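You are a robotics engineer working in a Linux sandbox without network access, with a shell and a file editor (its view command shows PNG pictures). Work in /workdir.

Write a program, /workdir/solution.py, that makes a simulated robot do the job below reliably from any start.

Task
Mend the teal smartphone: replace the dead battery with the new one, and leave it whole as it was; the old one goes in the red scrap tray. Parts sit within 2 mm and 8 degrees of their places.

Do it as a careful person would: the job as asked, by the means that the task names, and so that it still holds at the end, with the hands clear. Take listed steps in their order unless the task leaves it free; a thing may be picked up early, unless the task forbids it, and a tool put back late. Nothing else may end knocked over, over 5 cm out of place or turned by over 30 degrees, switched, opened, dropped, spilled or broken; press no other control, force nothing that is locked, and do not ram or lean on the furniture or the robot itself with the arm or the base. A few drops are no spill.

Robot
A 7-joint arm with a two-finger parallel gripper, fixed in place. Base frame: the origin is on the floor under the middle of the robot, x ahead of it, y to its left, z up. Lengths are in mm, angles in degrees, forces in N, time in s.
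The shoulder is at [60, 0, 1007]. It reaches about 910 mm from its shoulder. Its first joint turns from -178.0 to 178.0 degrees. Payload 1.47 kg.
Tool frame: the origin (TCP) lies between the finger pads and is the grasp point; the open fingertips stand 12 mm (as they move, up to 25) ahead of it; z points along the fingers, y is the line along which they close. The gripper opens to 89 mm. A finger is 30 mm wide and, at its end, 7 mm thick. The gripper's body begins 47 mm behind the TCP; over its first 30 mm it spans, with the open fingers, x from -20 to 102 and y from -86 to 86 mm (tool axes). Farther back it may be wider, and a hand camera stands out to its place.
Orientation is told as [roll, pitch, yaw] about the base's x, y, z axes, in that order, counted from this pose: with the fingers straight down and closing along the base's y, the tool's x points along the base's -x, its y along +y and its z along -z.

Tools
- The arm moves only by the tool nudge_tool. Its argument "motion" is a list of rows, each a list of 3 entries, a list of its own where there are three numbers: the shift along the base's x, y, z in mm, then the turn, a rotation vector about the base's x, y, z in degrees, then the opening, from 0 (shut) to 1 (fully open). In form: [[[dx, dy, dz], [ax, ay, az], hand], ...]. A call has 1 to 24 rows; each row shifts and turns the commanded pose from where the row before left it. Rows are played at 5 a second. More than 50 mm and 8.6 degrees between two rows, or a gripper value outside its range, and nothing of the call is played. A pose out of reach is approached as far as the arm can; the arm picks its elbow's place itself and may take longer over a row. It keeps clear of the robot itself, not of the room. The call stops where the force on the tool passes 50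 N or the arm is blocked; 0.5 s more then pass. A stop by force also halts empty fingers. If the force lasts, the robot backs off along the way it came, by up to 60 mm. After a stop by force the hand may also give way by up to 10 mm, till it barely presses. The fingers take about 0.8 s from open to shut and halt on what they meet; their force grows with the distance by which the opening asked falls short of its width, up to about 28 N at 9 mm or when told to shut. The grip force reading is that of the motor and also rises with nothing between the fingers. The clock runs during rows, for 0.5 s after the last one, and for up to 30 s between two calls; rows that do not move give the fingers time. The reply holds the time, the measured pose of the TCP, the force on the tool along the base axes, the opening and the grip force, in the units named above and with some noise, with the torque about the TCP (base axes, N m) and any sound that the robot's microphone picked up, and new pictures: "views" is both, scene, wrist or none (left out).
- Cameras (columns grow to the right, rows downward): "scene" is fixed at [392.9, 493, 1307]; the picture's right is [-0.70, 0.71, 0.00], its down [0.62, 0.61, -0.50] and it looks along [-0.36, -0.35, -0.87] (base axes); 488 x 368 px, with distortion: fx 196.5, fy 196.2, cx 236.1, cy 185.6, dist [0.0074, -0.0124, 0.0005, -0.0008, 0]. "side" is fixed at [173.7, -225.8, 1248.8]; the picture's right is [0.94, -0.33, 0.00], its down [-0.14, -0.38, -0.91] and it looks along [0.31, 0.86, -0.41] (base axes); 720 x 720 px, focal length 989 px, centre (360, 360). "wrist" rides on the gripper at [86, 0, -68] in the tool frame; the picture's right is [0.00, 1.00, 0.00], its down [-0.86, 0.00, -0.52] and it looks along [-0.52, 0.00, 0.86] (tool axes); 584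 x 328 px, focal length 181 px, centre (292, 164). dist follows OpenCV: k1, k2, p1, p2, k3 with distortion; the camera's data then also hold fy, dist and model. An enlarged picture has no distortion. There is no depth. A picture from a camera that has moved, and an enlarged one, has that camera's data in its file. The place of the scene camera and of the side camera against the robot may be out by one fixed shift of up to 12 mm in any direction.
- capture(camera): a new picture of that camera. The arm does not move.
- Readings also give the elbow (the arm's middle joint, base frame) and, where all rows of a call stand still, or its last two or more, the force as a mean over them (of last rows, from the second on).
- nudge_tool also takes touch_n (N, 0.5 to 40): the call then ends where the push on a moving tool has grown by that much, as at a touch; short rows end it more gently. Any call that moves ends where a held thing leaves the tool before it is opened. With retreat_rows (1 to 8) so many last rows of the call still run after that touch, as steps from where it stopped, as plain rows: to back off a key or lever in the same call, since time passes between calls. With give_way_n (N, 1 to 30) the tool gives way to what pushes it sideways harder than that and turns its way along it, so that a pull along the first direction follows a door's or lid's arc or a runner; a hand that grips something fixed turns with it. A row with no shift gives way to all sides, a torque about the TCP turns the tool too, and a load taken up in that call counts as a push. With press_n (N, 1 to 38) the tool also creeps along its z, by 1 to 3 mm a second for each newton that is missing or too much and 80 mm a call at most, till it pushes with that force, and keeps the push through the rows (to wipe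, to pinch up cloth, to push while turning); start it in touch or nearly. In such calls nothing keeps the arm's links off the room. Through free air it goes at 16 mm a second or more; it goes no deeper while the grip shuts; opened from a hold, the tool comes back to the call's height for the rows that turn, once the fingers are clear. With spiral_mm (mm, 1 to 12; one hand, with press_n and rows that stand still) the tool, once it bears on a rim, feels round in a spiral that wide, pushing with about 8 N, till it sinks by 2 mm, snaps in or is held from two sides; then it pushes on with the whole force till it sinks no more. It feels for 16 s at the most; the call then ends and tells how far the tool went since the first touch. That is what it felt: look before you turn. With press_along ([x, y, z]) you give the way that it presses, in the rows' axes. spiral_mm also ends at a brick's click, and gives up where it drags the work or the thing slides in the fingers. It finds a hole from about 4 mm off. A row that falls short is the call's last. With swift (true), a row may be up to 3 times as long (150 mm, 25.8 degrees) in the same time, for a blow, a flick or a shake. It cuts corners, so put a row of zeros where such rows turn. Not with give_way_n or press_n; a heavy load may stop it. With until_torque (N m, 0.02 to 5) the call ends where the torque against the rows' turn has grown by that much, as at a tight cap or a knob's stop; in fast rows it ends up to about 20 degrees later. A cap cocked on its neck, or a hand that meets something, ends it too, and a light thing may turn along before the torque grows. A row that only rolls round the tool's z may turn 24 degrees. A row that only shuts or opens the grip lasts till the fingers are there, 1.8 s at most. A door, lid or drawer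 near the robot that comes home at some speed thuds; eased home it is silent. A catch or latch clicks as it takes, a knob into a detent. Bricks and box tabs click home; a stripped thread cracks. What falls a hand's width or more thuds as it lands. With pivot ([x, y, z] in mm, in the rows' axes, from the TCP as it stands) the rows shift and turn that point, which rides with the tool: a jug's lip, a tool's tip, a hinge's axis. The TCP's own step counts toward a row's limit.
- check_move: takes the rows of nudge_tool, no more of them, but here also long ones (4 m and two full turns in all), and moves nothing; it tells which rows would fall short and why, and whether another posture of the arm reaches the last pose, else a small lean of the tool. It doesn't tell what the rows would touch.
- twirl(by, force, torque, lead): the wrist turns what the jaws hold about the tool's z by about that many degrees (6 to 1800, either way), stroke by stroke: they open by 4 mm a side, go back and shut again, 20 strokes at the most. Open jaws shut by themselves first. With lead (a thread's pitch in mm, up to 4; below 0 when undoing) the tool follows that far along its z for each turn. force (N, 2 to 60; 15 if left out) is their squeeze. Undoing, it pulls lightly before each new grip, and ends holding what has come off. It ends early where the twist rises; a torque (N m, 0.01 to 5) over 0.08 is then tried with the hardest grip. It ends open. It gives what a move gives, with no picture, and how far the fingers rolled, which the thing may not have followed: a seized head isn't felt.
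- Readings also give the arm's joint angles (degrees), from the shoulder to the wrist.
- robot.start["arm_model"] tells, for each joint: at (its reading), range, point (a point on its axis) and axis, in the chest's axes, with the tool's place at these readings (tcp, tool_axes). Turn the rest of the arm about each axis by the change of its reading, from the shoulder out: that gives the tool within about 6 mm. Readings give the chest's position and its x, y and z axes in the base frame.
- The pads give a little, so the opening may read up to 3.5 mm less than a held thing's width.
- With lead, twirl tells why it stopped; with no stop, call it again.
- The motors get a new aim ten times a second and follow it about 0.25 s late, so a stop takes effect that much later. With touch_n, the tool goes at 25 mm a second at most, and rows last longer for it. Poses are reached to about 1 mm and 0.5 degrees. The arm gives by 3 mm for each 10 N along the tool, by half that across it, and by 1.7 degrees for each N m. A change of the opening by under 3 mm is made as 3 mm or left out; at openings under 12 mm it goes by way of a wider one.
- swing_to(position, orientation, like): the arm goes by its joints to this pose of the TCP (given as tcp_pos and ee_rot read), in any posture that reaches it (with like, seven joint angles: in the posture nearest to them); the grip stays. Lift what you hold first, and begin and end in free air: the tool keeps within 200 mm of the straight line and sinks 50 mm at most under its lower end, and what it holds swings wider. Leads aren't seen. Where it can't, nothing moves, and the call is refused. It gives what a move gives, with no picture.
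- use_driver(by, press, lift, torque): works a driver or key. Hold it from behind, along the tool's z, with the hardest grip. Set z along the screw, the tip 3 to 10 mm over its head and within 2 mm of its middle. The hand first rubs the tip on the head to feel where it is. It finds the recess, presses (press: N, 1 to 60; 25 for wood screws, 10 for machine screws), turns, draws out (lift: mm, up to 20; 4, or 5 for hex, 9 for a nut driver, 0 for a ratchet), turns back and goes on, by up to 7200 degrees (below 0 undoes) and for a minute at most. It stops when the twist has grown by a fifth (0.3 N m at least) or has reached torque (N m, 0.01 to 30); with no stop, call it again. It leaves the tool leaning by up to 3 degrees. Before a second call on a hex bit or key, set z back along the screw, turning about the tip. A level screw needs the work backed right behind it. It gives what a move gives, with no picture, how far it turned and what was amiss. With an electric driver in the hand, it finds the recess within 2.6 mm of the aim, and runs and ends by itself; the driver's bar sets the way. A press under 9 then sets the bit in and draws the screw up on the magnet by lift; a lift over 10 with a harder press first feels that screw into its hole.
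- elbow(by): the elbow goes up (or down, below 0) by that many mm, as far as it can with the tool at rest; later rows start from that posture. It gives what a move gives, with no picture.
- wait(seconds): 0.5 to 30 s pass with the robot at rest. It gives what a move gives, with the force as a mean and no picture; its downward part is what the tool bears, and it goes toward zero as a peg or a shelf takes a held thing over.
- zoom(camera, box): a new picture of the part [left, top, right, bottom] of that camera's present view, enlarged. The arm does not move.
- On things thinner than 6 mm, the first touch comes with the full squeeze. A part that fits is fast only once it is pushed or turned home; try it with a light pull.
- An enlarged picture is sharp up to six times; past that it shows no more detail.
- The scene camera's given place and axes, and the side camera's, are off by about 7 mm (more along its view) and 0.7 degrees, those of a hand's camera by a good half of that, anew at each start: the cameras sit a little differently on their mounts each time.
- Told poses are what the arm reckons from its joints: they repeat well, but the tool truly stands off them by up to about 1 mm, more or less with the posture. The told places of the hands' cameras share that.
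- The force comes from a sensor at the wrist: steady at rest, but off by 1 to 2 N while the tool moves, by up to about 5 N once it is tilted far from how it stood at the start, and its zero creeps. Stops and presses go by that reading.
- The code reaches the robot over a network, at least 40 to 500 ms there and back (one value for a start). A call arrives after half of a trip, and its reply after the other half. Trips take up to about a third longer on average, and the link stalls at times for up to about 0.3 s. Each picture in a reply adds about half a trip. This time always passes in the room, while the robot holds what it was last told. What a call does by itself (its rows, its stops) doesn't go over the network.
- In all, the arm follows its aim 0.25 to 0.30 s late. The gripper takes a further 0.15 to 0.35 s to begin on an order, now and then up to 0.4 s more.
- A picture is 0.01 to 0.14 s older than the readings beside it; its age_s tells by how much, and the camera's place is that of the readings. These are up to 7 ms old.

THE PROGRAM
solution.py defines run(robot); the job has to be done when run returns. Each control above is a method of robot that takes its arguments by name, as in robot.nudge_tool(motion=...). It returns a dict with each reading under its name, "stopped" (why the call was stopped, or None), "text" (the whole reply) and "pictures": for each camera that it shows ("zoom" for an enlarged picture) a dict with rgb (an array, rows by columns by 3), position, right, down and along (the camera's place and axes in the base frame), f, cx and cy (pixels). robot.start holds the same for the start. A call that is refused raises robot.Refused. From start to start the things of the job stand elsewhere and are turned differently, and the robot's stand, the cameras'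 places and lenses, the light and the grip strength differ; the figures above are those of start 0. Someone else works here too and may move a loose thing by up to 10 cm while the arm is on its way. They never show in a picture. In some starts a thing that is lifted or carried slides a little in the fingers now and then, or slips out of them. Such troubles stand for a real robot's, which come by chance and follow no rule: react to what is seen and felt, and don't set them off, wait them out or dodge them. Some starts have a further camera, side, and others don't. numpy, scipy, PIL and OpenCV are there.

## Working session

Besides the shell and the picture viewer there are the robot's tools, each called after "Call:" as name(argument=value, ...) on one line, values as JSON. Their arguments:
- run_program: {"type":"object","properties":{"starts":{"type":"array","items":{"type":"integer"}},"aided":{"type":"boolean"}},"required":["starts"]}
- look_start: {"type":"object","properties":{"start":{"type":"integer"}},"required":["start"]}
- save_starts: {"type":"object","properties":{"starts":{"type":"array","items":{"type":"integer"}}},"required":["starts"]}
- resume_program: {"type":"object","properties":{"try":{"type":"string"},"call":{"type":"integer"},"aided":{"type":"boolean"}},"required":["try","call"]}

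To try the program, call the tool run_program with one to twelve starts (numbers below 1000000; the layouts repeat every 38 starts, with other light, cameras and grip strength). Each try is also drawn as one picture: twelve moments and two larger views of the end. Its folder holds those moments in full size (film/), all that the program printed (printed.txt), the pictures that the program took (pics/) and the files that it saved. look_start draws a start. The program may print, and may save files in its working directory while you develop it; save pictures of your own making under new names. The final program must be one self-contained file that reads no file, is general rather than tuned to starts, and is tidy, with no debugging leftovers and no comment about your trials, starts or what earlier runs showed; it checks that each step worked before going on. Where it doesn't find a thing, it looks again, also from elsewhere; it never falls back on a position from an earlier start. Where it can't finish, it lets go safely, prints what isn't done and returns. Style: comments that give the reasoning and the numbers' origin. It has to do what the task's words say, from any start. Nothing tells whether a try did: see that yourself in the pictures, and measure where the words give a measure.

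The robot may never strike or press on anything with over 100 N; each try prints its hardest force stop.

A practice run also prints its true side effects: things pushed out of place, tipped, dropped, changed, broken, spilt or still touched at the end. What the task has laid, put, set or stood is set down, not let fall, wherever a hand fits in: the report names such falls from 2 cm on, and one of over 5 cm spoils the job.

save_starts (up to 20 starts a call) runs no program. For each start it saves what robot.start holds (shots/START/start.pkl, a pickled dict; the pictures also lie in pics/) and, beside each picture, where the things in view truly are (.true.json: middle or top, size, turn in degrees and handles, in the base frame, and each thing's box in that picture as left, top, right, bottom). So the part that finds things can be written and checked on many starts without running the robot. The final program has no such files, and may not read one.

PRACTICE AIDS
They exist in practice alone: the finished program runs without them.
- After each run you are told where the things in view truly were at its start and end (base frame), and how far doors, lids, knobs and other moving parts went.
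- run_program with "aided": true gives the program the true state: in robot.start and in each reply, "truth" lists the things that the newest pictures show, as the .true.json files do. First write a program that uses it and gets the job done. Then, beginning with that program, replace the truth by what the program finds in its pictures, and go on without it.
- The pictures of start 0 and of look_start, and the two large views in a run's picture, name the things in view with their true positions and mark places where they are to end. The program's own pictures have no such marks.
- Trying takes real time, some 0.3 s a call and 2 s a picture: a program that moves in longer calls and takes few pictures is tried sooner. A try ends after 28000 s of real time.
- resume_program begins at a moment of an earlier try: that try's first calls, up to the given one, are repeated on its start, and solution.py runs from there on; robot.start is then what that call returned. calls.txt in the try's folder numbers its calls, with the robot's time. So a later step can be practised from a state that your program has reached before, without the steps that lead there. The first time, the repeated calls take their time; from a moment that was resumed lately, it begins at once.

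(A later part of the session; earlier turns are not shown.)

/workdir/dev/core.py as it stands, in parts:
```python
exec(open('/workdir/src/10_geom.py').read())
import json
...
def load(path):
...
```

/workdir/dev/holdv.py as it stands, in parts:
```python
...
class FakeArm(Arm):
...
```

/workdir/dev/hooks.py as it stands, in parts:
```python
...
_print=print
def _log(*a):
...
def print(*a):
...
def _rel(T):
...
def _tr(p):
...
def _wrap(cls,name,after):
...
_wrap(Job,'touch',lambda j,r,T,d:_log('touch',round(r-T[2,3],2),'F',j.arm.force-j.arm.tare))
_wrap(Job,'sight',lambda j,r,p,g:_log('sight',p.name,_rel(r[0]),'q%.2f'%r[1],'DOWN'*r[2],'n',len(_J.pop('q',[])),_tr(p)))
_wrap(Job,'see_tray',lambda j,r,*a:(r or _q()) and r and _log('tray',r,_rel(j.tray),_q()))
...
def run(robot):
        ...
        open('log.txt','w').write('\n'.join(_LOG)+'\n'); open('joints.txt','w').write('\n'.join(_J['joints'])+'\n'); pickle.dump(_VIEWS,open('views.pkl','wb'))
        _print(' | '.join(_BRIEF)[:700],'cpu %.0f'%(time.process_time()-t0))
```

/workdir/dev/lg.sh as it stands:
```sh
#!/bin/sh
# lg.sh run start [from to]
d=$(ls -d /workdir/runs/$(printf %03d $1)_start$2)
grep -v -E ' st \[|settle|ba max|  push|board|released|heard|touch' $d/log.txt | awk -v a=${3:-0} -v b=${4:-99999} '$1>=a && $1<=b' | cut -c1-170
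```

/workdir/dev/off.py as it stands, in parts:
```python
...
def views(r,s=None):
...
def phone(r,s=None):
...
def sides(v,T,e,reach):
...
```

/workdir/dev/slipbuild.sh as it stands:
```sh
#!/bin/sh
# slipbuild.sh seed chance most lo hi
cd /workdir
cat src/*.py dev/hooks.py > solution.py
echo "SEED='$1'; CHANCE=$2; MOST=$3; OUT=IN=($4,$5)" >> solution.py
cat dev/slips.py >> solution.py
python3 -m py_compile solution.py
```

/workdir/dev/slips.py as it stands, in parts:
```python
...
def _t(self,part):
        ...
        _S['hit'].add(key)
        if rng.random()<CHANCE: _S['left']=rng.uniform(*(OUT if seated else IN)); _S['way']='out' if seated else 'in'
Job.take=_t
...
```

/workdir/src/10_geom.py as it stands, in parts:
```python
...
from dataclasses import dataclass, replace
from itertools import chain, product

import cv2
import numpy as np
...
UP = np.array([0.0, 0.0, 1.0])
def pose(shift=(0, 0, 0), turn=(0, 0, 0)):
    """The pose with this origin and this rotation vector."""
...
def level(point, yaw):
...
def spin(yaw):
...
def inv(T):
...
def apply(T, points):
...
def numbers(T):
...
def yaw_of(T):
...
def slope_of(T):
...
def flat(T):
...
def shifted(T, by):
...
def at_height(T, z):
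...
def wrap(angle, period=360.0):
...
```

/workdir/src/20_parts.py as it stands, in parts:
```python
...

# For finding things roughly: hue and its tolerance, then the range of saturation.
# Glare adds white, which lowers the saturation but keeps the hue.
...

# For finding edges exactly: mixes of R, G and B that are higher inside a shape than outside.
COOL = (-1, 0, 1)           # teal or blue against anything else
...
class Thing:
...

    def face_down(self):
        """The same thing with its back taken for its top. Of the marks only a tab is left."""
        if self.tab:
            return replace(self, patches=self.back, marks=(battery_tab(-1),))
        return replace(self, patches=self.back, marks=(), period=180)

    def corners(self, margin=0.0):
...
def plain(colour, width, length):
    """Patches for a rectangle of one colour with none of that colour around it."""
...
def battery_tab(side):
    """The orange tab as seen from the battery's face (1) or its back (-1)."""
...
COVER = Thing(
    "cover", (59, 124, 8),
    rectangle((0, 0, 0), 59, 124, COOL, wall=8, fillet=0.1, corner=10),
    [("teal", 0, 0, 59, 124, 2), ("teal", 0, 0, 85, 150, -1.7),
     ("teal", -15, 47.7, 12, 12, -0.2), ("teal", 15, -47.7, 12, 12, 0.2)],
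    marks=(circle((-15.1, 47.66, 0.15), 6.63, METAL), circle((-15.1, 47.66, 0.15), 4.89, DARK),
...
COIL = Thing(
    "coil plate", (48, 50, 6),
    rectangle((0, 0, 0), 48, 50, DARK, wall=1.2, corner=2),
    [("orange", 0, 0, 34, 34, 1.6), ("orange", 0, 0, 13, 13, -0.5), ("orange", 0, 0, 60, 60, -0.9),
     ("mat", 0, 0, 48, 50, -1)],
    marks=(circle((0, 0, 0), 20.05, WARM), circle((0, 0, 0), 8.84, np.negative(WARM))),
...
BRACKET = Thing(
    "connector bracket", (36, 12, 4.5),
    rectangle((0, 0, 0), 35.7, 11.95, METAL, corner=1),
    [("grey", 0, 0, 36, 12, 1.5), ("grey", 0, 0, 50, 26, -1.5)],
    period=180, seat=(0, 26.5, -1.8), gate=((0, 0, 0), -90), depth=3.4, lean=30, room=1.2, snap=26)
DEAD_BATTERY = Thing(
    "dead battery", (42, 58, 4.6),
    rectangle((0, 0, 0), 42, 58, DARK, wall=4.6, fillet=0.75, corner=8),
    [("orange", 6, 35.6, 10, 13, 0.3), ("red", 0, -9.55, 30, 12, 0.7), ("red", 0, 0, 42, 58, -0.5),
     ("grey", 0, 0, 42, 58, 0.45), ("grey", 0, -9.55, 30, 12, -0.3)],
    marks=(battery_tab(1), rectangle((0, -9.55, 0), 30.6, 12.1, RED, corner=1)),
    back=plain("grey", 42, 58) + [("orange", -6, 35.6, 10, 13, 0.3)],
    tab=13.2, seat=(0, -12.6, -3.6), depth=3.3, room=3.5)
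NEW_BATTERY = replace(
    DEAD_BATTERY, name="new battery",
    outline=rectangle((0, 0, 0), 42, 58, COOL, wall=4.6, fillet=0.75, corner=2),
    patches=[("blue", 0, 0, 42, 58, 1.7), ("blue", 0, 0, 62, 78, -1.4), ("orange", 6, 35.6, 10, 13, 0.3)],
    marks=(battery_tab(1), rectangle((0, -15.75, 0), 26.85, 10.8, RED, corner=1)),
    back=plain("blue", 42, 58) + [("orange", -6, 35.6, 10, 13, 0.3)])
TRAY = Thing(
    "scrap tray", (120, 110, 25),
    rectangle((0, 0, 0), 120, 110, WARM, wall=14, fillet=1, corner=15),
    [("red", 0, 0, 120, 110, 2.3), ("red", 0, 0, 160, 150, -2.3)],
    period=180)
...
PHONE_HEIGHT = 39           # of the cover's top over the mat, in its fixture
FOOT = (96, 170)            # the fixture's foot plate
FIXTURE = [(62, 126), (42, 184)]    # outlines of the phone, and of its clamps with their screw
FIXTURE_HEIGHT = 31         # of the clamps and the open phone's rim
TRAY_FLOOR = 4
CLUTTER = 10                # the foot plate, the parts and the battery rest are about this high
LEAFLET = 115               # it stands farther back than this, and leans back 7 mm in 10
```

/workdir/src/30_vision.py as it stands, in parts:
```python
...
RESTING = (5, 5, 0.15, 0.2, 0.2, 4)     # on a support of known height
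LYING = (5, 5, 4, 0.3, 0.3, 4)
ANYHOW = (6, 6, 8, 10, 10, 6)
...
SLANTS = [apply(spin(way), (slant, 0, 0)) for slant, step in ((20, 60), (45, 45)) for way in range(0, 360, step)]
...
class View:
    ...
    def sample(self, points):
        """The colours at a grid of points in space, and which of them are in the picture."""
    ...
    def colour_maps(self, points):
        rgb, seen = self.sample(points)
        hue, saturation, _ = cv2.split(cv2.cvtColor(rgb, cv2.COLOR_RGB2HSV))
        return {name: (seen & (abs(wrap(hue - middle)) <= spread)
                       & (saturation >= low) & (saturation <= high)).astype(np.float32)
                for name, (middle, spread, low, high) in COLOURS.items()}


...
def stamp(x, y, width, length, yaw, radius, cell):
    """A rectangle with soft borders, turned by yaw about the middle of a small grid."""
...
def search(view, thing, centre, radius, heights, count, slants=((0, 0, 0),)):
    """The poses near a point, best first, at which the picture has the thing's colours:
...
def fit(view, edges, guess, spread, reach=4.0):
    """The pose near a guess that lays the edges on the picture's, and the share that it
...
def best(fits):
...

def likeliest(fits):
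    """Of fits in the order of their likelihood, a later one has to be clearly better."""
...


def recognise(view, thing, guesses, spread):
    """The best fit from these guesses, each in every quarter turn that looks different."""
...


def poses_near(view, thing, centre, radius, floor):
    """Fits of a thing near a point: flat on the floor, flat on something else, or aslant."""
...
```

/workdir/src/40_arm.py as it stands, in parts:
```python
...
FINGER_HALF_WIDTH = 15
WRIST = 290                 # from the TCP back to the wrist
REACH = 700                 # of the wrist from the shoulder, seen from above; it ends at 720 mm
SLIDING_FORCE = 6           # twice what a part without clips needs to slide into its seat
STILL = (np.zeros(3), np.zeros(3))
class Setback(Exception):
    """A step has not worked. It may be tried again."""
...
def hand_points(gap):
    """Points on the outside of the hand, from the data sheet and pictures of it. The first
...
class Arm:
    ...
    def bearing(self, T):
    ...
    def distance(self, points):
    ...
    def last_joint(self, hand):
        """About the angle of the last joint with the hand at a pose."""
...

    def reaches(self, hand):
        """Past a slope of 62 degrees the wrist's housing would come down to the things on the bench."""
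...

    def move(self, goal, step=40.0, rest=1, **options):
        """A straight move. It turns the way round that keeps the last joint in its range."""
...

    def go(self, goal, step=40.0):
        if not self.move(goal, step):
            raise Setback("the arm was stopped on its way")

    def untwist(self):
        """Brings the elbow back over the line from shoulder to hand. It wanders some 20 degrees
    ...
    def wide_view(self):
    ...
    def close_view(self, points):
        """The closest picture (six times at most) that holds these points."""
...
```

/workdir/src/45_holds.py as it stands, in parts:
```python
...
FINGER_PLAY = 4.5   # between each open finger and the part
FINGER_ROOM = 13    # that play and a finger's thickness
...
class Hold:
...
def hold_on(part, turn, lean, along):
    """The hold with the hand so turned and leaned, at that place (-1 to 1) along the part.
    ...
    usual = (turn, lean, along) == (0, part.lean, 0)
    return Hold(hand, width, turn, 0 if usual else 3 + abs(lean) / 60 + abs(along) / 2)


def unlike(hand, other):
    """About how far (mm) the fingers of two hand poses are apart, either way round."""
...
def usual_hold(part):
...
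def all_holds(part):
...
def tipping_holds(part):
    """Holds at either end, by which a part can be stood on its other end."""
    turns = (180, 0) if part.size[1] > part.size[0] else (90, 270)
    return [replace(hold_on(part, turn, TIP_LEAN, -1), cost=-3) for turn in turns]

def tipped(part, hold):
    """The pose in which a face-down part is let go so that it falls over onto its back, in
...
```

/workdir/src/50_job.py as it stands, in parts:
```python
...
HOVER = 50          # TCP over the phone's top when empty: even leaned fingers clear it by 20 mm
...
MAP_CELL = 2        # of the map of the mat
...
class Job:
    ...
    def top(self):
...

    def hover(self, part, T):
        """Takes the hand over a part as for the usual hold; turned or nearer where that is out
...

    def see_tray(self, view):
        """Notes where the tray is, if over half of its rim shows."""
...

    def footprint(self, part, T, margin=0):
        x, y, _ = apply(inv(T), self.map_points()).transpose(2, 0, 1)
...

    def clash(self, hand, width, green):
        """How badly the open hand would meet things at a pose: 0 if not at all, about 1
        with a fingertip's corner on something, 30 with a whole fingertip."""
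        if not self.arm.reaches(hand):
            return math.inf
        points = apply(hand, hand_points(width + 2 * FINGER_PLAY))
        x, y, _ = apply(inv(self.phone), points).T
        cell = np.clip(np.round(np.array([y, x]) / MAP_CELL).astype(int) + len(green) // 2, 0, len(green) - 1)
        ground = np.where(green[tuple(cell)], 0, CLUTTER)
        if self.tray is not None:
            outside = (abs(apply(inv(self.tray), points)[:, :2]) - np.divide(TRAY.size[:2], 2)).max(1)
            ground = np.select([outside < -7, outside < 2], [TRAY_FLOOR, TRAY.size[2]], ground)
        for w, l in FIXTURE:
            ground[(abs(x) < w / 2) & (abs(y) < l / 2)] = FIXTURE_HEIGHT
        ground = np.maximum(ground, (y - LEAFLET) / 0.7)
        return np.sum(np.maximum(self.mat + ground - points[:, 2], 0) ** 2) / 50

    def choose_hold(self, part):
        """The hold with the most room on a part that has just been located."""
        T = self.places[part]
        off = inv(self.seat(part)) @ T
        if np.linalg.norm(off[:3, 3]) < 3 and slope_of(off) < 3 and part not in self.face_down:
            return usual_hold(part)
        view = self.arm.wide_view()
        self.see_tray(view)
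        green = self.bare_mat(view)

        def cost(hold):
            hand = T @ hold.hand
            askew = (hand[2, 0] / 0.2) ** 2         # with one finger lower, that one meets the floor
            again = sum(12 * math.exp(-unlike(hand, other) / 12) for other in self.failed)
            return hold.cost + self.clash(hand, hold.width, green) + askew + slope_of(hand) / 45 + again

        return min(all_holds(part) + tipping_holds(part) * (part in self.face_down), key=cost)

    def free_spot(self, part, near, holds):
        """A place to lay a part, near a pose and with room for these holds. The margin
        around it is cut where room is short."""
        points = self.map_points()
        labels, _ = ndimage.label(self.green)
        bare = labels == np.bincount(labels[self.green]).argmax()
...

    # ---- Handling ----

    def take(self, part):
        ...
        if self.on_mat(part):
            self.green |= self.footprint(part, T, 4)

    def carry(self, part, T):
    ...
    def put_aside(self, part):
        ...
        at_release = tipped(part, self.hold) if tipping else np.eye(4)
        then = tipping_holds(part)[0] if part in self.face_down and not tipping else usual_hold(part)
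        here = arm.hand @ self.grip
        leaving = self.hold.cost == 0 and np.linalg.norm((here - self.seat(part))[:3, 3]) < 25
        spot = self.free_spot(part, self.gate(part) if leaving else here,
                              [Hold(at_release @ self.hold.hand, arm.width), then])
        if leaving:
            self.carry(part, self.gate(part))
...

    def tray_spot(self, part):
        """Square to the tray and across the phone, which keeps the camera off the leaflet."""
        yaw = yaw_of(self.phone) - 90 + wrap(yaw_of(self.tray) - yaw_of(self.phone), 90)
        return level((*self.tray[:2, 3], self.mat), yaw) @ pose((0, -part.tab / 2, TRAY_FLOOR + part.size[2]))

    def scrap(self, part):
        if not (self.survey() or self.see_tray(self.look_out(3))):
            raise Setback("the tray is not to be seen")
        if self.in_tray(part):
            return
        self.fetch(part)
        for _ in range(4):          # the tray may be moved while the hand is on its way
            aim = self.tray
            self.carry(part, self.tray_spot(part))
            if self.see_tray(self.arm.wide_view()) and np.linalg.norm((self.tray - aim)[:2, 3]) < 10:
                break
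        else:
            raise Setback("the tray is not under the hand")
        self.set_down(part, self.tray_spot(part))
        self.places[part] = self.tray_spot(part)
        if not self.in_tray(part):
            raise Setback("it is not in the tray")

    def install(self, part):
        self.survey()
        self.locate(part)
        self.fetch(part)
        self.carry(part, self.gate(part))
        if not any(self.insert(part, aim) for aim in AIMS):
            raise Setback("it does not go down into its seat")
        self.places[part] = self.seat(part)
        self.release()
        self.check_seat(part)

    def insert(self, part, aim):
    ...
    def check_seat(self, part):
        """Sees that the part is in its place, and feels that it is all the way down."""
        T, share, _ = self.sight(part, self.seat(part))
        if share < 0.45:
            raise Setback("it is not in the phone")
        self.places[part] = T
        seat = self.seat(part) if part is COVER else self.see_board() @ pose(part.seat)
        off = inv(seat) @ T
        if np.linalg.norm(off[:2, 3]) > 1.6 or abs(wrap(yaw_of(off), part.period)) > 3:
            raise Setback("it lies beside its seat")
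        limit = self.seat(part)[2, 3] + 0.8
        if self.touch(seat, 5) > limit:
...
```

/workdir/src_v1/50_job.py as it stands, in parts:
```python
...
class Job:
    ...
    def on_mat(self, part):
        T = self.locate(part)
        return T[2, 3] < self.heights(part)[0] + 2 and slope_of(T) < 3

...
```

View /workdir/pics/a.png

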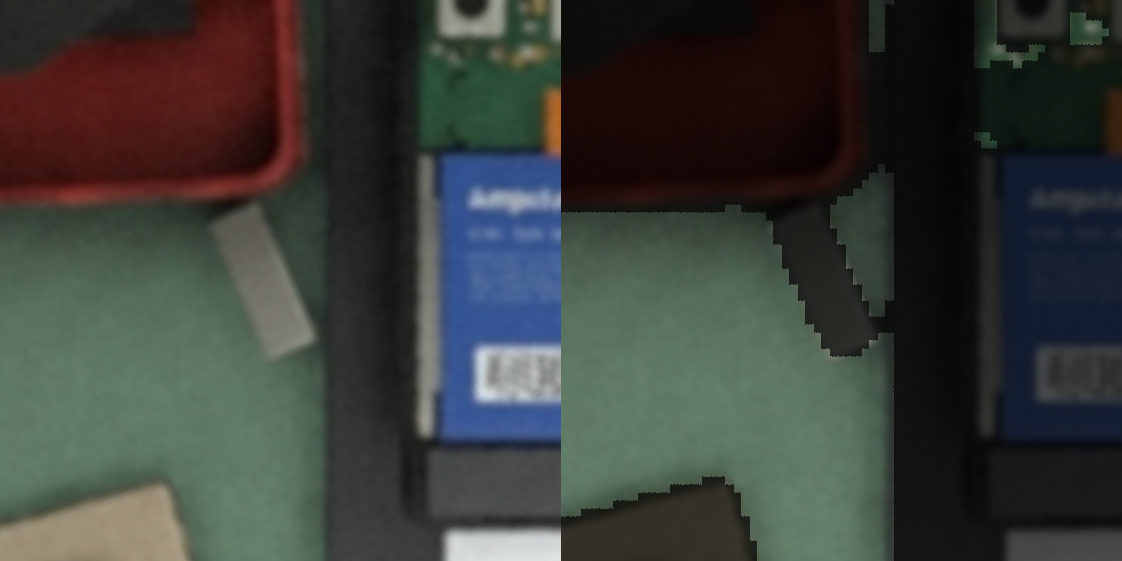

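```bash
cd /workdir && ls shots | tr '\n' ' '; ls shots/1/pics; cat shots/1/pics/*scene.true.json | head -c 1800; ls dev; cat runs/027_start*/drops.json | head -c 600
```

```text
0 1 10 11 12 13 14 15 16 17 18 19 2 3 4 5 6 7 8 9 000_scene.json
000_scene.png
000_scene.true.json
000_side.json
000_side.png
000_side.true.json
000_wrist.json
000_wrist.png
000_wrist.true.json
{"time_s": 0.0, "things": [{"name": "new battery", "centre": [348.0, 428.0, 754.0], "size": [42.0, 71.0, 5.0], "yaw": 60.0, "tilt": 0, "foot_top_z": [752.0, 757.0], "box": [199, 298, 216, 329]}, {"name": "smartphone cover", "centre": [353.0, 580.0, 775.0], "size": [59.0, 124.0, 8.0], "yaw": 45.0, "tilt": 0, "foot_top_z": [771.0, 779.0], "box": [239, 255, 264, 304]}, {"name": "red scrap tray", "top": [228.0, 550.0, 744.0], "size": [114.0, 104.0], "yaw": -42.0}, {"name": "door lever", "centre": [-271.0, 538.0, 1021.0], "handles": [[-238.0, 461.0, 1022.0]], "moves": "turns", "axis": [0.71, -0.71, 0.0], "pivot": [-229.0, 551.0, 1020.0], "now": -0.0, "shut_open": [0.0, 40.0], "box": [76, 106, 95, 113]}, {"name": "scrap tray", "centre": [228.0, 550.0, 752.0], "size": [120.0, 110.0, 25.0], "yaw": -42.0, "tilt": 0, "foot_top_z": [740.0, 765.0], "box": [198, 230, 239, 273]}]}ba.py
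build.sh
core.py
drops.py
e1.py
e2.py
e3.py
e4.py
e5.py
e6.py
e7.py
e8.py
e9.py
holdv.py
hooks.py
lg.sh
lib0.py
mapv.py
measure.py
metro.py
mont.py
off.py
s1.py
s2.py
s3.py
s4.py
slipbuild.sh
slips.py
t1.py
t2.py
t3.py
t4.py
t5.py
t6.py
vis.py
zm.py
[["cover", false, {"name": "smartphone cover", "centre": [370.0, 589.0, 749.0], "size": [59.0, 124.0, 8.0], "yaw": 41.0, "tilt": 9, "foot_top_z": [740.0, 758.0]}, [47, 49, 51]], ["coil plate", true, {"name": "coil plate", "centre": [331.0, 517.0, 776.0], "size": [48.0, 50.0, 6.0], "yaw": 36.0, "tilt": 8, "foot_top_z": [769.0, 784.0]}, [76, 78, 80]], ["connector bracket", true, {"name": "connector bracket", "centre": [276.0, 492.0, 742.0], "size": [36.0, 12.0, 4.0], "yaw": -110.0, "tilt": 180, "foot_top_z": [740.0, 744.0]}, [104, 106, 108]], ["new battery", false, {"name": "new battery", "centr
```

```bash
cd /workdir && cat > dev/br.py <<'E'
exec(open('/workdir/dev/off.py').read())
for r in (26,31,32):
  for d in sorted(glob.glob(f'/workdir/runs/{r:03d}_start*')):
    s=int(d.split('start')[-1]); L=open(d+'/log.txt').read().split('\n')
    try: ph=phone(r,s); V=views(r,s)
    except Exception as e: print(r,s,e); continue
    # between the coil being out and the bracket being picked: bracket in phone; later on the mat
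    n=lambda l:int(l.split('#')[1].split()[0])
    a=[n(l) for l in L if 'Done: take out the coil' in l]; b=[n(l) for l in L if 'picked connector' in l]; c=[l for l in L if 'Done: take out the conn' in l]
    if not(a and b and c): continue
    def col(T,lo,hi,w=12,l=3):
        o=[]
        for k,v in V.items():
            if lo<k<hi and v.focal<250:
                rgb,seen=v.sample(apply(T,np.array([[[x,y,0] for x in np.linspace(-w,w,5)] for y in (-l,0,l)])))
                if seen.all(): m=np.median(rgb.reshape(-1,3),0); o.append('%d/%.2f'%(m.max(),1-m.min()/m.max()))
        return ' '.join(o[:6])
    last=[l for l in L if ' connector bracket [' in l and ('sight' in l or 'measure' in l or 'locate' in l) and n(l)<=n(c[0])]
    if not last: continue
    x=np.array(last[-1].split('[')[1].split(']')[0].split(),float)
    e=[k for k in b if k>n(c[0])]
    print(r,s,'seat',col(ph@pose(BRACKET.seat),a[0],b[0]),'| dead',col(ph@pose((0,0,-3.6)),a[0],b[0]),'| mat',col(ph@pose(x[:3],x[3:]),n(c[0]),e[0] if e else 1e9))
E
python3 dev/br.py
```

```text
26 11 seat 251/0.07 | dead 69/0.03 | mat 251/0.03 251/0.02
26 12 seat 269/0.06 | dead 68/0.03 | mat 249/0.06 229/0.06
26 13 seat 235/0.00 | dead 72/0.04 | mat 133/0.12 132/0.13 120/0.12
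26 14 seat 245/0.04 | dead 74/0.05 | mat 185/0.08 224/0.09 208/0.09
26 15 seat 281/0.04 | dead 75/0.01 | mat 300/0.03 286/0.05
26 16 seat 288/0.06 | dead 80/0.02 | mat 321/0.05 310/0.05
26 3 seat 212/0.00 | dead 68/0.02 | mat 212/0.02 211/0.06 212/0.01 212/0.03 201/0.06 209/0.07
26 4 seat 227/0.05 | dead 69/0.05 | mat 234/0.07 215/0.08
26 5 seat 271/0.04 | dead 70/0.01 | mat 277/0.05 270/0.04
26 7 seat 198/0.00 | dead 73/0.04 | mat 198/0.00 192/0.08
26 9 seat 257/0.00 | dead 86/0.02 | mat 251/0.06 257/0.00
31 0 seat 243/0.00 157/0.10 | dead 79/0.03 61/0.03 50/0.03 | mat 124/0.08 129/0.08 117/0.08 243/0.01 140/0.09
31 14 seat 247/0.03 164/0.08 | dead 79/0.03 57/0.04 59/0.03 | mat 192/0.09 185/0.09 204/0.10 141/0.07 111/0.10
31 3 seat 213/0.00 156/0.09 | dead 70/0.05 57/0.03 63/0.04 | mat 124/0.11 135/0.10 116/0.11 213/0.00 132/0.09
31 8 seat 293/0.07 160/0.10 | dead 78/0.03 64/0.04 62/0.03 | mat 284/0.06 299/0.06 288/0.07 64/0.03 58/0.03 70/0.02
32 1 seat 227/0.00 140/0.09 | dead 78/0.03 54/0.03 58/0.02 | mat 202/0.07 199/0.07 117/0.09 147/0.08 203/0.07 220/0.06
32 14 seat 231/0.04 172/0.08 | dead 64/0.04 60/0.03 59/0.05 | mat 191/0.10 236/0.07 108/0.11 163/0.09 182/0.10 237/0.08
32 18 seat 262/0.06 142/0.11 | dead 70/0.04 63/0.02 51/0.03 | mat 237/0.07 225/0.08 124/0.08 239/0.07 245/0.07 117/0.09
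32 2 seat 223/0.09 174/0.09 | dead 67/0.04 61/0.04 54/0.04 | mat 224/0.00 224/0.00 215/0.06 224/0.02 224/0.01 222/0.06
32 5 seat 270/0.04 112/0.11 | dead 75/0.05 48/0.02 49/0.06 | mat 191/0.07 112/0.10 171/0.07 107/0.12 187/0.06 181/0.07
```

```bash
cd /workdir && cp -r src src_v2 && python3 - <<'E'
def edit(p):
    global s,path
    path=p; s=open(p).read()
def rep(a,b):
    global s
    assert s.count(a)==1,(s.count(a),a)
    s=s.replace(a,b); open(path,'w').write(s)
def between(a,b,new):
    global s
    i=s.index(a); j=s.index(b,i) if b else len(s)
    s=s[:i]+new+s[j:]; open(path,'w').write(s)

edit('src/20_parts.py')
between('# For finding things roughly','# For finding edges exactly','''# For finding things roughly: hue and its tolerance, range of saturation, least brightness.
# Glare adds white, which lowers the saturation but keeps the hue.
COLOURS = {
    "mat": (137, 25, 0.10, 0.40, 0),
    "teal": (183, 18, 0.17, 1, 0),
    "blue": (222, 16, 0.25, 1, 0),
    "orange": (25, 9, 0.30, 1, 0),
    "red": (2, 11, 0.35, 1, 0),
    "grey": (0, 180, 0, 0.14, 0),
    "steel": (0, 180, 0, 0.16, 95),     # the dark grey plastics read under 90
}

''')
rep('''    [("grey", 0, 0, 36, 12, 1.5), ("grey", 0, 0, 50, 26, -1.5)],''','''    [("steel", 0, 0, 36, 12, 1.5), ("steel", 0, 0, 50, 26, -1.5)],''')
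rep('''     ("grey", 0, 0, 42, 58, 0.45), ("grey", 0, -9.55, 30, 12, -0.3)],''','''     ("grey", 0, 0, 42, 58, 0.45), ("grey", 0, -9.55, 30, 12, -0.3), ("blue", 0, 0, 42, 58, -1)],''')
rep('''    back=plain("grey", 42, 58) + [("orange", -6, 35.6, 10, 13, 0.3)],''','''    back=plain("grey", 42, 58) + [("orange", -6, 35.6, 10, 13, 0.3), ("blue", 0, 0, 42, 58, -1)],''')
rep('''    def face_down(self):
        """The same thing with its back taken for its top. Of the marks only a tab is left."""
        if self.tab:
            return replace(self, patches=self.back, marks=(battery_tab(-1),))
        return replace(self, patches=self.back, marks=(), period=180)
''','''    def looks(self):
        """The thing itself and, if that differs, the thing with its back taken for its top.
        Of the marks only a tab is then left."""
        if self.back is None:
            return [self]
        if self.tab:
            return [self, replace(self, patches=self.back, marks=(battery_tab(-1),))]
        return [self, replace(self, patches=self.back, marks=(), period=180)]
''')
between('FOOT = (96, 170)','TRAY_FLOOR = 4','''# Width, length and height of the fixture's foot plate, the open phone, and the clamps with their screw.
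FIXTURE = [(96, 170, 8), (62, 126, 31), (42, 184, 31)]
''')
rep('''CLUTTER = 10                # the foot plate, the parts and the battery rest are about this high''','''CLUTTER = 10                # the parts and the battery rest are about this high''')

edit('src/30_vision.py')
rep('''        hue, saturation, _ = cv2.split(cv2.cvtColor(rgb, cv2.COLOR_RGB2HSV))
        return {name: (seen & (abs(wrap(hue - middle)) <= spread)
                       & (saturation >= low) & (saturation <= high)).astype(np.float32)
                for name, (middle, spread, low, high) in COLOURS.items()}
''','''        hue, saturation, value = cv2.split(cv2.cvtColor(rgb, cv2.COLOR_RGB2HSV))
        return {name: (seen & (abs(wrap(hue - middle)) <= spread) & (value >= least)
                       & (saturation >= low) & (saturation <= high)).astype(np.float32)
                for name, (middle, spread, low, high, least) in COLOURS.items()}
''')
between('def likeliest(fits):','def recognise(','')
between('def poses_near(',None,'''class Sighting(NamedTuple):
    pose: np.ndarray
    share: float        # of its edges that are in the picture where this pose has them
    look: Thing         # the part with its face up or down
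    spread: tuple


def sightings(view, part, centre, radius, floor):
    """Fair fits of a part near a point: flat on the floor or on something else, or aslant."""
    found = []
    for look in part.looks():
        flats = search(view, look, centre, radius, floor + part.size[2] + np.array([0, 12, 24, 35]), 1)[:3]
        slants = search(view, look, centre, radius, floor + np.array([12, 24, 36]), 1, SLANTS)[:12]
        guesses = chain(product(flats, [LYING]), product(flats + slants, [ANYHOW]))
        for (T, spread), turn in product(guesses, range(0, look.period, 90)):
            found.append(Sighting(*fit(view, look.edges, T @ spin(turn), spread, 6), look, spread))
    return [seen for seen in found if seen.share > 0.4]


def borne_out(seen, view):
    """A sighting checked in a second view. A look-alike of another size, or a slant taken
    the wrong way, agrees with one view only; a true pose with both, to within 2 or 3 mm."""
    T, share = fit(view, seen.look.edges, seen.pose, seen.spread)
    between, corners = inv(seen.pose) @ T, seen.look.corners()
    apart = np.linalg.norm(apply(between, corners) - corners, axis=1).max()
    return seen._replace(pose=seen.pose @ pose(*np.split(numbers(between) / 2, 2)),
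                         share=(seen.share + share * math.exp(-(apart / 6) ** 4)) / 2)
''')
edit('src/10_geom.py')
rep('from itertools import chain, product\n','from itertools import chain, product\nfrom typing import NamedTuple\n')

edit('src/40_arm.py')
rep('''REACH = 700                 # of the wrist from the shoulder, seen from above; it ends at 720 mm
''','''REACH = 715                 # of the wrist from the shoulder; the arm is stretched at 722 mm
''')
between('    def reaches(self, hand):','    def move(self','''    def overreach(self, hand):
        """How much nearer the hand has to come for its wrist to be within reach."""
        wrist = apply(hand, WRIST * UP)
        return self.distance(wrist) - math.sqrt(REACH ** 2 - (wrist[2] - self.shoulder[2]) ** 2)

    def reaches(self, hand):
        """The wrist cannot lean the hand outward by over 40 degrees, and past a slope of 62
        its housing would come down to the things on the bench."""
        outward = (inv(spin(self.bearing(hand))) @ hand)[0, 2]
        return (self.overreach(hand) < 0 and abs(self.last_joint(hand)) < 160
                and outward < math.sin(math.radians(40)) and slope_of(hand) < 62)

''')
rep('''    def go(self, goal, step=40.0):
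        if not self.move(goal, step):
''','''    def go(self, goal, step=40.0):
        """A move through free air, to the pose or as near to it as is within reach."""
        nearer = apply(spin(self.bearing(goal @ pose(WRIST * UP))), (-max(self.overreach(goal), 0), 0, 0))
        if not self.move(shifted(goal, nearer), step):
''')

edit('src/45_holds.py')
rep('0 if usual else 3 + abs(lean)','0 if usual else 4 + abs(lean)')
rep('cost=-3) for','cost=-4) for')

edit('src/50_job.py')
between('    def hover(self, part, T):','    def see_tray(','''    def hover(self, part, T, away_from=(0, 0, 0)):
        """Takes the hand over a part as for the usual hold; turned or nearer where that is out
        of reach, too close to the leaflet, or has the camera where it is not wanted."""
        arm, hold = self.arm, usual_hold(part)
        if abs(arm.joints[2]) > 35:         # the elbow has wandered; it is put right up there
            self.look_out(0)
        self.lift_hand()
        inward = apply(spin(arm.bearing(T)), (-1, 0, 0))
        for nearer, turn in product(range(0, 200, 20), (0, -90, 90, 180)):
            hand = shifted(at_height(flat(T) @ spin(turn) @ hold.hand, self.top + HOVER), nearer * inward)
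            if self.clash(hand, hold.width, self.green) == 0 and math.dist((hand @ arm.camera)[:3, 3], away_from) > 60:
                arm.go(hand)
                return
        raise Setback("the hand cannot get over it")

    def measure(self, part, look, guess):
        """A part's exact pose near a close guess, seen with the arm as it is to take it."""
        self.hover(part, guess)
        view = self.arm.close_view(apply(guess, part.corners(14)))
        return best(fit(view, look.edges, guess, RESTING, reach) for reach in (1.5, 4))

    def merit(self, part, seen):
        """A sighting's share, less what speaks against it. Slanted poses have more freedom to
        fit by chance. The outline fits either way up, and face down it is all that counts."""
        last = self.places.get(part, seen.pose)
        turned = abs(wrap(yaw_of(seen.pose) - yaw_of(last), seen.look.period))
        return seen.share - 0.06 * (seen.spread is ANYHOW) - 0.2 * (seen.look is not part) - turned / 2000

    def sight(self, part, guess):
        """Makes out a part near a guess, however it lies, from two sides. None if it is not there."""

        def look(radius):
            view = self.arm.close_view(apply(guess, part.corners(radius)))
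            found = sightings(view, part, guess[:3, 3], radius, self.mat)
            return view, [seen for seen in found if self.may_lie_at(seen.pose)]

        for _ in range(3):
            self.hover(part, guess)
            first, found = look(45)
            if not found:
                return None
            aim, guess = guess, max(found, key=partial(self.merit, part)).pose
            if math.dist(aim[:2, 3], guess[:2, 3]) < 25:
                break
        self.hover(part, guess, away_from=first.eye)
        second, more = look(25)
        found = [borne_out(seen, second) for seen in found] + [borne_out(seen, first) for seen in more]
        return max(found, key=partial(self.merit, part))

    def may_lie_at(self, T):
        """Rules out look-alikes: the leaflet's drawings, the clamps' bright jaws, and what is
        under the mat's level or beyond the hand's longest reach."""
        x, y, _ = apply(inv(self.phone), T[:3, 3])
        on_clamp = abs(x) < 12 and 60 < abs(y) < 85 and slope_of(T) < 8 and T[2, 3] < self.top - 4
        return (y < LEAFLET + 20 and not on_clamp and T[2, 3] > self.mat
                and self.arm.distance(T[:3, 3]) < REACH + 240)

    def candidates(self, part):
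        """Places to try: where it last was, then whatever looks like it from there and
        from each lookout."""
        views = (self.look_out(k) for k in range(len(LOOKOUTS)))
        if part in self.places:
            yield self.places[part]
            views = chain([self.arm.wide_view()], views)
        heights = self.mat + part.size[2] + np.array([0, 16, 32])
        for view in views:
            for look in part.looks():
                found = search(view, look, self.phone[:3, 3], 330, heights, 3)
                yield from [*filter(self.may_lie_at, found)][:4]

    def hunt(self, part):
        """The first clear sighting of a part; failing that, the best of all."""
        tried, found = [], []
        for guess in self.candidates(part):
            if all(math.dist(guess[:2, 3], T[:2, 3]) > 20 for T in tried):
                tried.append(guess)
                if seen := self.sight(part, guess):
                    if self.merit(part, seen) > 0.62:
                        return seen
                    found.append(seen)
        if best(found)[1] < 0.5:
            raise Setback("it is not to be seen")
        return max(found, key=partial(self.merit, part))

    def locate(self, part):
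        """Finds a part: with one look if it is as it was left, or else by a hunt."""
        last, share = self.places.get(part), 0
        if last is not None and part not in self.arm.fallen:
            T, share = self.measure(part, part.looks()[-(part in self.face_down)], last)
        if share < 0.65:
            T, _, look, _ = self.hunt(part)
            # A part that looks the same both ways round is taken to have turned the lesser way.
            if last is not None and abs(wrap(yaw_of(T) - yaw_of(last))) > look.period / 2:
                T = T @ spin(180)
            self.places[part] = T
            if self.on_mat(part):
                T = at_height(flat(T), self.mat + part.size[2])
            T, _ = best([(T, 0.5), self.measure(part, look, T)])
            if part.back:
                self.note_side(part, look is not part)
        self.places[part] = T
        return T

    def note_side(self, part, face_down):
        self.face_down.discard(part)
        if face_down:
            self.face_down.add(part)

''')
between('    def clash(self, hand','    # ---- Handling ----','''    def clash(self, hand, width, green):
        """How badly the open hand would meet things at a pose: 0 if not at all, about 4
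        with a fingertip's corner on something, 30 with a whole fingertip."""
        if not self.arm.reaches(hand):
            return math.inf
        points = apply(hand, hand_points(width + 2 * FINGER_PLAY))
        x, y, _ = apply(inv(self.phone), points).T
        cell = np.clip(np.round(np.array([y, x]) / MAP_CELL).astype(int) + len(green) // 2, 0, len(green) - 1)
        ground = np.where(green[tuple(cell)], 0, CLUTTER)
        if self.tray is not None:
            outside = (abs(apply(inv(self.tray), points)[:, :2]) - np.divide(TRAY.size[:2], 2)).max(1)
            ground = np.select([outside < -5, outside < 1], [TRAY_FLOOR, TRAY.size[2]], ground)
        for w, l, h in FIXTURE:
            ground[(abs(x) < w / 2 + 0.5) & (abs(y) < l / 2 + 0.5)] = h
        ground = np.maximum(ground, (y - LEAFLET) / 0.7)
        depth = np.maximum(self.mat + ground - points[:, 2], 0)
        return min(depth.max(), 3) + np.sum(depth ** 2) / 50

    def choose_hold(self, part):
        """The hold with the most room on a part that has just been located."""
        T, upset = self.places[part], part in self.face_down and part is not DEAD_BATTERY
        off = inv(self.seat(part)) @ T
        if np.linalg.norm(off[:3, 3]) < 3 and slope_of(off) < 3 and not upset:
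            return usual_hold(part)
        green = self.green | self.bare_mat(self.arm.wide_view())

        def cost(hold):
            hand = T @ hold.hand
            askew = (hand[2, 0] / 0.2) ** 2         # with one finger lower, that one meets the floor
            again = sum(12 * math.exp(-unlike(hand, other) / 12) for other in self.failed)
            return hold.cost + self.clash(hand, hold.width, green) + askew + slope_of(hand) / 45 + again

        hold = min(all_holds(part) + tipping_holds(part) * upset, key=cost)
        if math.isinf(cost(hold)):
            raise Setback("it is out of reach")
        return hold

    def open_mat(self, part):
        """Two maps: where the part may lie, and where the fingers may stand. They may also
        stand beyond the mat's border, and in the room kept for taking the other parts again."""
        labels, _ = ndimage.label(self.green)
        for_part = labels == np.bincount(labels[self.green]).argmax()
        border = cv2.convexHull(cv2.findNonZero(for_part.astype(np.uint8)))
        whole = cv2.fillConvexPoly(np.zeros(for_part.shape, np.uint8), border, 1)
        for_fingers = for_part | ~ndimage.binary_erosion(whole, iterations=2)
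        for other, T in self.places.items():
            if other is not part:
                for_fingers &= ~self.area(T, *other.size[:2])
                for_part &= for_fingers & ~self.area(T, other.size[0] + 2 * FINGER_ROOM, 2 * FINGER_HALF_WIDTH)
        return for_part & ~self.area(self.phone, *FIXTURE[0][:2]), for_fingers

    def spots(self, part, near, holds, free):
        """The poses, nearest first, at which a part lies within the free area and the holds
        are well within reach. Those toward the leaflet count as farther."""
        points, (w, l, h) = self.map_points()[::2, ::2], part.size
        back = np.maximum(apply(inv(self.phone), points)[..., 1] - BACK, 0)
        found = []
        for yaw in range(0, 360, 15):
            shape = stamp(0, part.tab / 2, w, l + part.tab, yaw + 180, 72, MAP_CELL)
            fits = signal.fftconvolve(~free, shape, "same")[::2, ::2] < 0.5
            heading = yaw_of(self.phone) + yaw
            for hold in holds:
                fits &= self.arm.distance(points + apply(spin(heading) @ hold.hand, WRIST * UP)) < REACH - 12
            cost = np.linalg.norm(points - near[:3, 3], axis=-1) + abs(wrap(heading - yaw_of(near))) / 3 + 3 * back
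            found += zip(cost[fits], points[fits] + h * UP, repeat(heading))
        return (level(point, heading) for _, point, heading in sorted(found, key=lambda f: f[0]))

    def free_spot(self, part, near, holds):
        """A place to lay a part, near a pose and with room for these holds. The margin
        around it is cut where room is short; in the end the least cramped place has to do."""
        maps, cramped = self.open_mat(part), []
        for margin in (20, 12, 6, 3, 0):
            for_part, for_fingers = (ndimage.distance_transform_edt(m) * MAP_CELL > margin for m in maps)
            for spot in self.spots(part, near, holds, for_part):
                clash = sum(self.clash(spot @ hold.hand, hold.width, for_fingers) for hold in holds)
                if clash == 0:
                    return spot
                if margin == 0 and clash < math.inf:
                    cramped.append((spot, -clash))
        if not cramped:
            raise Setback("there is no free place on the mat")
        return best(cramped)[0]

''')
between('    def footprint(self','    def clash(','''    def area(self, T, width, length):
        """The map's cells under a rectangle around a frame's origin."""
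        return (abs(apply(inv(T), self.map_points())[..., :2]) < (width / 2, length / 2)).all(-1)

''')
rep('''            self.green |= self.footprint(part, T, 4)
''','''            self.green |= self.area(T @ pose((0, part.tab / 2, 0)), part.size[0] + 8, part.size[1] + part.tab + 8)
''')
rep('''        then = tipping_holds(part)[0] if part in self.face_down and not tipping else usual_hold(part)
''','''        holds = [Hold(at_release @ self.hold.hand, arm.width),
                 tipping_holds(part)[0] if part in self.face_down and not tipping else usual_hold(part)]
        if self.side_in_doubt(part):        # it is then felt with upright fingers
            holds.append(hold_on(part, 0, 0, 0))
''')
rep('''        spot = self.free_spot(part, self.gate(part) if leaving else here,
                              [Hold(at_release @ self.hold.hand, arm.width), then])
''','''        spot = self.free_spot(part, self.gate(part) if leaving else here, holds)
''')
between('    def tray_spot(self, part):','    def install(','''    def tray_spot(self, part):
        """The held part in the tray's middle: square to it and across the phone, which keeps
        the camera off the leaflet, or else turned to where the hand has most room."""
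        yaw = yaw_of(self.phone) - 90 + wrap(yaw_of(self.tray) - yaw_of(self.phone), 90)
        middle = level((*self.tray[:2, 3], self.mat + TRAY_FLOOR + part.size[2]), yaw)
        spots = [middle @ spin(turn) @ pose((0, -part.tab / 2, 0)) for turn in sorted(range(-180, 180, 15), key=abs)]
        return min(spots, key=lambda T: self.clash(T @ self.hold.hand, self.hold.width, self.green))

    def scrap(self, part):
        if not (self.survey() or self.see_tray(self.look_out(3))):
            raise Setback("the tray is not to be seen")
        if self.in_tray(part):
            return
        self.take(part)
        for _ in range(4):          # the tray may be moved while the hand is on its way
            aim = self.tray
            self.carry(part, self.tray_spot(part))
            if self.see_tray(self.arm.wide_view()) and math.dist(self.tray[:2, 3], aim[:2, 3]) < 10:
                break
        else:
            raise Setback("the tray is not under the hand")
        spot = self.tray_spot(part)
        self.set_down(part, spot)
        self.places[part] = spot
        if not self.in_tray(part):
            raise Setback("it is not in the tray")

''')
rep('''        T, share, _ = self.sight(part, self.seat(part))
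        if share < 0.45:
            raise Setback("it is not in the phone")
        self.places[part] = T
''','''        T = self.locate(part)
''')
rep('''        if np.linalg.norm(off[:2, 3]) > 1.6 or abs(wrap(yaw_of(off), part.period)) > 3:
            raise Setback("it lies beside its seat")
''','''        if np.linalg.norm(off[:2, 3]) > 1.6 or abs(wrap(yaw_of(off), part.period)) > 3:
            raise Setback("it is not in its seat")
''')
edit('src/10_geom.py')
rep('from itertools import chain, product\n','from functools import partial\nfrom itertools import chain, product, repeat\n')
E
sed -n '/def put_aside/,/def park/p' src/50_job.py
```

```text
    def put_aside(self, part):
        """Lays the held part on a free place, turning it face up if it was taken for that."""
        arm, tipping = self.arm, self.hold.cost < 0
        at_release = tipped(part, self.hold) if tipping else np.eye(4)
        holds = [Hold(at_release @ self.hold.hand, arm.width),
                 tipping_holds(part)[0] if part in self.face_down and not tipping else usual_hold(part)]
        if self.side_in_doubt(part):        # it is then felt with upright fingers
            holds.append(hold_on(part, 0, 0, 0))
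        here = arm.hand @ self.grip
        leaving = self.hold.cost == 0 and np.linalg.norm((here - self.seat(part))[:3, 3]) < 25
        spot = self.free_spot(part, self.gate(part) if leaving else here, holds)
        if leaving:
            self.carry(part, self.gate(part))
        self.set_down(part, spot @ at_release)
        self.places[part] = spot
        if tipping:
            arm.fallen.add(part)
        self.locate(part)
        if not self.on_mat(part):
            raise Setback("it does not lie flat on the mat")
        if self.side_in_doubt(part):
            # Face down, the bracket is hollow between its ribs.
            self.note_side(part, self.touch(self.places[part], 6) < self.mat + part.size[2] / 2)
            self.locate(part)
        arm.fallen.discard(part)

    def on_mat(self, part):
        T = self.places[part]
        return T[2, 3] < self.mat + part.size[2] + 2 and slope_of(T) < 3

    def side_in_doubt(self, part):
        return part in self.arm.fallen and not part.back

    def fetch(self, part):
        """Gets a part that has just been located into the usual hold, face up. One that
        lies too awkwardly for that is first laid out afresh."""
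        for _ in range(4):
            self.take(part)
            if self.hold.cost == 0 and part not in self.face_down and not self.side_in_doubt(part):
                return
            self.put_aside(part)
        raise Setback("it cannot be got into the usual hold")

    # ---- The steps. Each begins with empty fingers, from whatever an earlier try has left. ----

    def park(self, part):
```

```bash
cd /workdir && python3 - <<'E'
p='src/50_job.py'; s=open(p).read()
def rep(a,b):
    global s
    assert s.count(a)==1,(s.count(a),a)
    s=s.replace(a,b)
rep('''        self.set_down(part, spot)
        self.places[part] = spot
''','''        self.set_down(part, spot)
        self.places[part] = spot
        self.arm.fallen.discard(part)
''')
rep('''        self.places[part] = self.seat(part)
        self.release()
''','''        self.places[part] = self.seat(part)
        self.arm.fallen.discard(part)
        self.release()
''')
open(p,'w').write(s)
E
cat > dev/room.py <<'E'
exec(open('/workdir/dev/holdv.py').read().split("if __name__")[0])
def layout(s):
    th={}
    for f in glob.glob(f'/workdir/shots/{s}/pics/*.true.json'):
        for t in json.load(open(f))['things']: th[t['name']]=t
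    j=Job.__new__(Job); j.arm=FakeArm(); j.places={}; j.face_down=set(); j.failed=[]
    c=th['smartphone cover']; j.phone=level((*c['centre'][:2],779),c['yaw'])
    t=th['scrap tray']; j.tray=level((*t['centre'][:2],765),t['yaw'])
    b=th['new battery']; j.rest=level((*b['centre'][:2],756.6),b['yaw'])@pose((0,-6.6,0))
    j.green=j.area(j.phone@pose((-10,-20,0)),510,320)
    for T,w,l in((j.phone,98,172),(j.phone,22,222),(j.tray,126,116),(j.rest,74,88)): j.green&=~j.area(T,w,l)
    return j
def rel(j,T): return numbers(inv(j.phone)@T)[[0,1,5]].round().astype(int).tolist()
if __name__=='__main__':
  for s in range(20):
    j=layout(s); out=[]; t0=time.time()
    for p in (COVER,COIL,BRACKET):
        T=j.free_spot(p,j.gate(p),[usual_hold(p)]*2); j.places[p]=T; j.green&=~j.area(T,p.size[0]+3,p.size[1]+3); out.append(rel(j,T))
    p=NEW_BATTERY; res=[]
    for h in (hold_on(p,90,0,0),hold_on(p,270,15,.5),hold_on(p,0,30,0),Hold(tipped(p,tipping_holds(p)[0])@tipping_holds(p)[0].hand,42)):
        try:
            hs=[h,usual_hold(p)]; T=j.free_spot(p,j.phone@pose((-60,-40,0)),hs); res.append((rel(j,T),[round(float(j.clash(T@x.hand,x.width,j.open_mat(p)[1])),1) for x in hs]))
        except Setback: res.append('NONE')
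    print(s,round(float(j.arm.distance(j.phone[:3,3]))),*out,'|',*[r if r=='NONE' or any(r[1]) else r[0] for r in res],'%.0fs'%(time.time()-t0))
E
python3 dev/room.py
```

```text
0 685 [-80, -140, -90] [-92, -48, -75] [76, 28, -90] | [-204, -152, -90] [-204, -152, -90] [32, -140, -15] [-232, -136, 0] 5s
1 650 [-208, -104, 0] [68, -132, 0] [76, 28, -90] | [-220, 20, 0] [-220, 20, 0] [-220, 8, 0] [-220, 24, 180] 3s
2 603 [112, -96, 0] [96, 24, -90] [152, 28, -90] | [-52, -144, -90] [-48, -136, -105] [-48, -136, -105] [-216, -136, 0] 4sTraceback (most recent call last):
  File "/workdir/dev/room.py", line 16, in <module>
    j=layout(s); out=[]; t0=time.time()
  File "/workdir/dev/room.py", line 8, in layout
    t=th['scrap tray']; j.tray=level((*t['centre'][:2],765),t['yaw'])
      ~~^^^^^^^^^^^^^^
KeyError: 'scrap tray'
```

```bash
cd /workdir && sed -i "s|    t=th\['scrap tray'\]; j.tray=level((\*t\['centre'\]\[:2\],765),t\['yaw'\])|    t=th.get('scrap tray'); j.tray=level((*t['centre'][:2],765),t['yaw']) if t else j.phone@pose((-154.5,59.5,-14))|" dev/room.py && python3 dev/room.py 2>&1 | tail -18
```

```text
2 603 [112, -96, 0] [96, 24, -90] [152, 28, -90] | [-52, -144, -90] [-48, -136, -105] [-48, -136, -105] [-216, -136, 0] 3s
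3 685 [-92, -108, 0] [-212, -140, 0] [76, 28, -90] | [-12, -152, -90] [-12, -152, -90] [32, -140, -15] [-4, -148, 60] 5s
4 626 [80, -128, -75] [-96, -48, -60] [76, 28, -90] | [-72, -140, -75] [-52, -136, 60] [-52, -136, 60] [-52, -136, 60] 4s
5 587 [112, -96, 0] [108, 12, 0] [-84, -48, -90] | [-52, -136, 60] [-52, -136, 60] [-52, -136, 60] [-52, -136, 60] 3s
6 621 [112, -96, 0] [-148, -44, 0] [76, 28, -90] | [-40, -144, -90] [-224, -64, 0] [-52, -136, -105] [-220, -52, 0] 3s
7 620 [-88, -112, 0] [68, -132, 0] [76, 28, -90] | [84, -40, 180] [84, -48, 0] [84, -40, -90] [-8, -148, 60] 6s
8 540 [112, -96, 0] [108, 12, 0] [-84, -48, -90] | [-96, -128, 60] [-96, -128, 60] [-104, -124, 60] [-104, -124, 60] 3s
9 587 [112, -96, 0] [108, 12, 0] [-84, -48, -90] | [-84, -128, -90] [-84, -128, -90] [-84, -128, -90] [-80, -136, 0] 3s
10 697 [-228, -60, 0] [-60, -124, 0] [76, 28, -90] | [12, -152, -90] [12, -152, -90] [32, -140, -15] [-232, 80, 180] 5s
11 527 [112, -96, 0] [108, 12, 0] [32, -140, -90] | [-204, -76, -15] [-200, -76, 0] [-200, -64, 0] [-204, -64, 0] 4s
12 626 [80, -128, -75] [-220, -44, 0] [76, 28, -90] | [-52, -136, -105] [-60, -136, -75] [-60, -136, -75] [-228, -128, 0] 4s
13 650 [80, -128, -75] [-60, -124, 0] [76, 28, -90] | [-228, -68, 180] [-224, -56, 180] [-228, -68, 0] [-228, -68, 0] 5s
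14 626 [-204, -96, 0] [68, -132, 0] [76, 28, -90] | [-128, -36, -90] [-136, -40, -60] [-136, -36, -90] [-136, -28, 180] 7s
15 588 [-112, -96, 0] [108, -12, 0] [76, -92, -90] | [124, -132, -30] [128, -104, 0] [-40, -144, -90] [132, -96, 165] 4s
16 650 [-100, -104, 0] [68, -132, 0] [76, 28, -90] | [-20, -152, -90] [-20, -152, -90] [-32, -148, -90] [-228, -32, 15] 5s
17 621 [112, -96, 0] [-164, -44, 0] [76, 28, -90] | [-224, -128, 0] [-208, -120, -105] [-188, -128, 75] [-188, -128, 75] 3s
18 685 [-208, -92, 0] [-92, -28, 0] [76, 28, -90] | [-32, -144, -90] [-36, -140, -90] [-36, -140, -90] [-28, -136, 15] 5s
19 556 [112, -96, 0] [108, 12, 0] [-84, -48, -90] | [-92, -136, -15] [-84, -128, -90] [-84, -128, -90] [-80, -136, 0] 3s
```

```bash
cd /workdir && python3 - <<'E'
p='dev/slips.py'; s=open(p).read()
s=s.replace("rng.uniform(*(OUT if seated else IN));","rng.uniform(*(OUT if seated else IN))*(1.9 if part is COVER else 1);")
open(p,'w').write(s)
p='dev/hooks.py'; s=open(p).read()
a=s.index("_wrap(Job,'sight'"); b=s.index('\n',a)
s=s[:a]+'''_wrap(Job,'sight',lambda j,r,p,g:_log('sight',p.name,*(['none at',_rel(g)[:3].round()] if r is None else [_rel(r[0]).round(1),'q%.2f m%.2f'%(r[1],j.merit(p,r)),'DOWN'*(r.look is not p)]),'n',len(_J.pop('q',[])),_tr(p)))
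_wrap(Job,'measure',lambda j,r,p,l,g:_log('measure',p.name,_rel(r[0]).round(1),'q%.2f'%r[1],'n',len(_J.pop('q',[])),_tr(p)))
_wrap(Job,'note_side',lambda j,r,p,d:d and _log('FACE DOWN',p.name))'''+s[b:]
s=s.replace("_print(' | '.join(_BRIEF)[:700]","_print(' | '.join(b.split('): ')[-1] for b,c in zip(_BRIEF,['']+_BRIEF) if b!=c and not(c.startswith('[drop') and 'slipped' in b))[:900]")
open(p,'w').write(s)
E
sed -i 's/|  push|board|released|heard|touch/|  push|board|released|heard|tray True/' dev/lg.sh
dev/slipbuild.sh b 0.8 8 22 75
```

```text
(no output)
```

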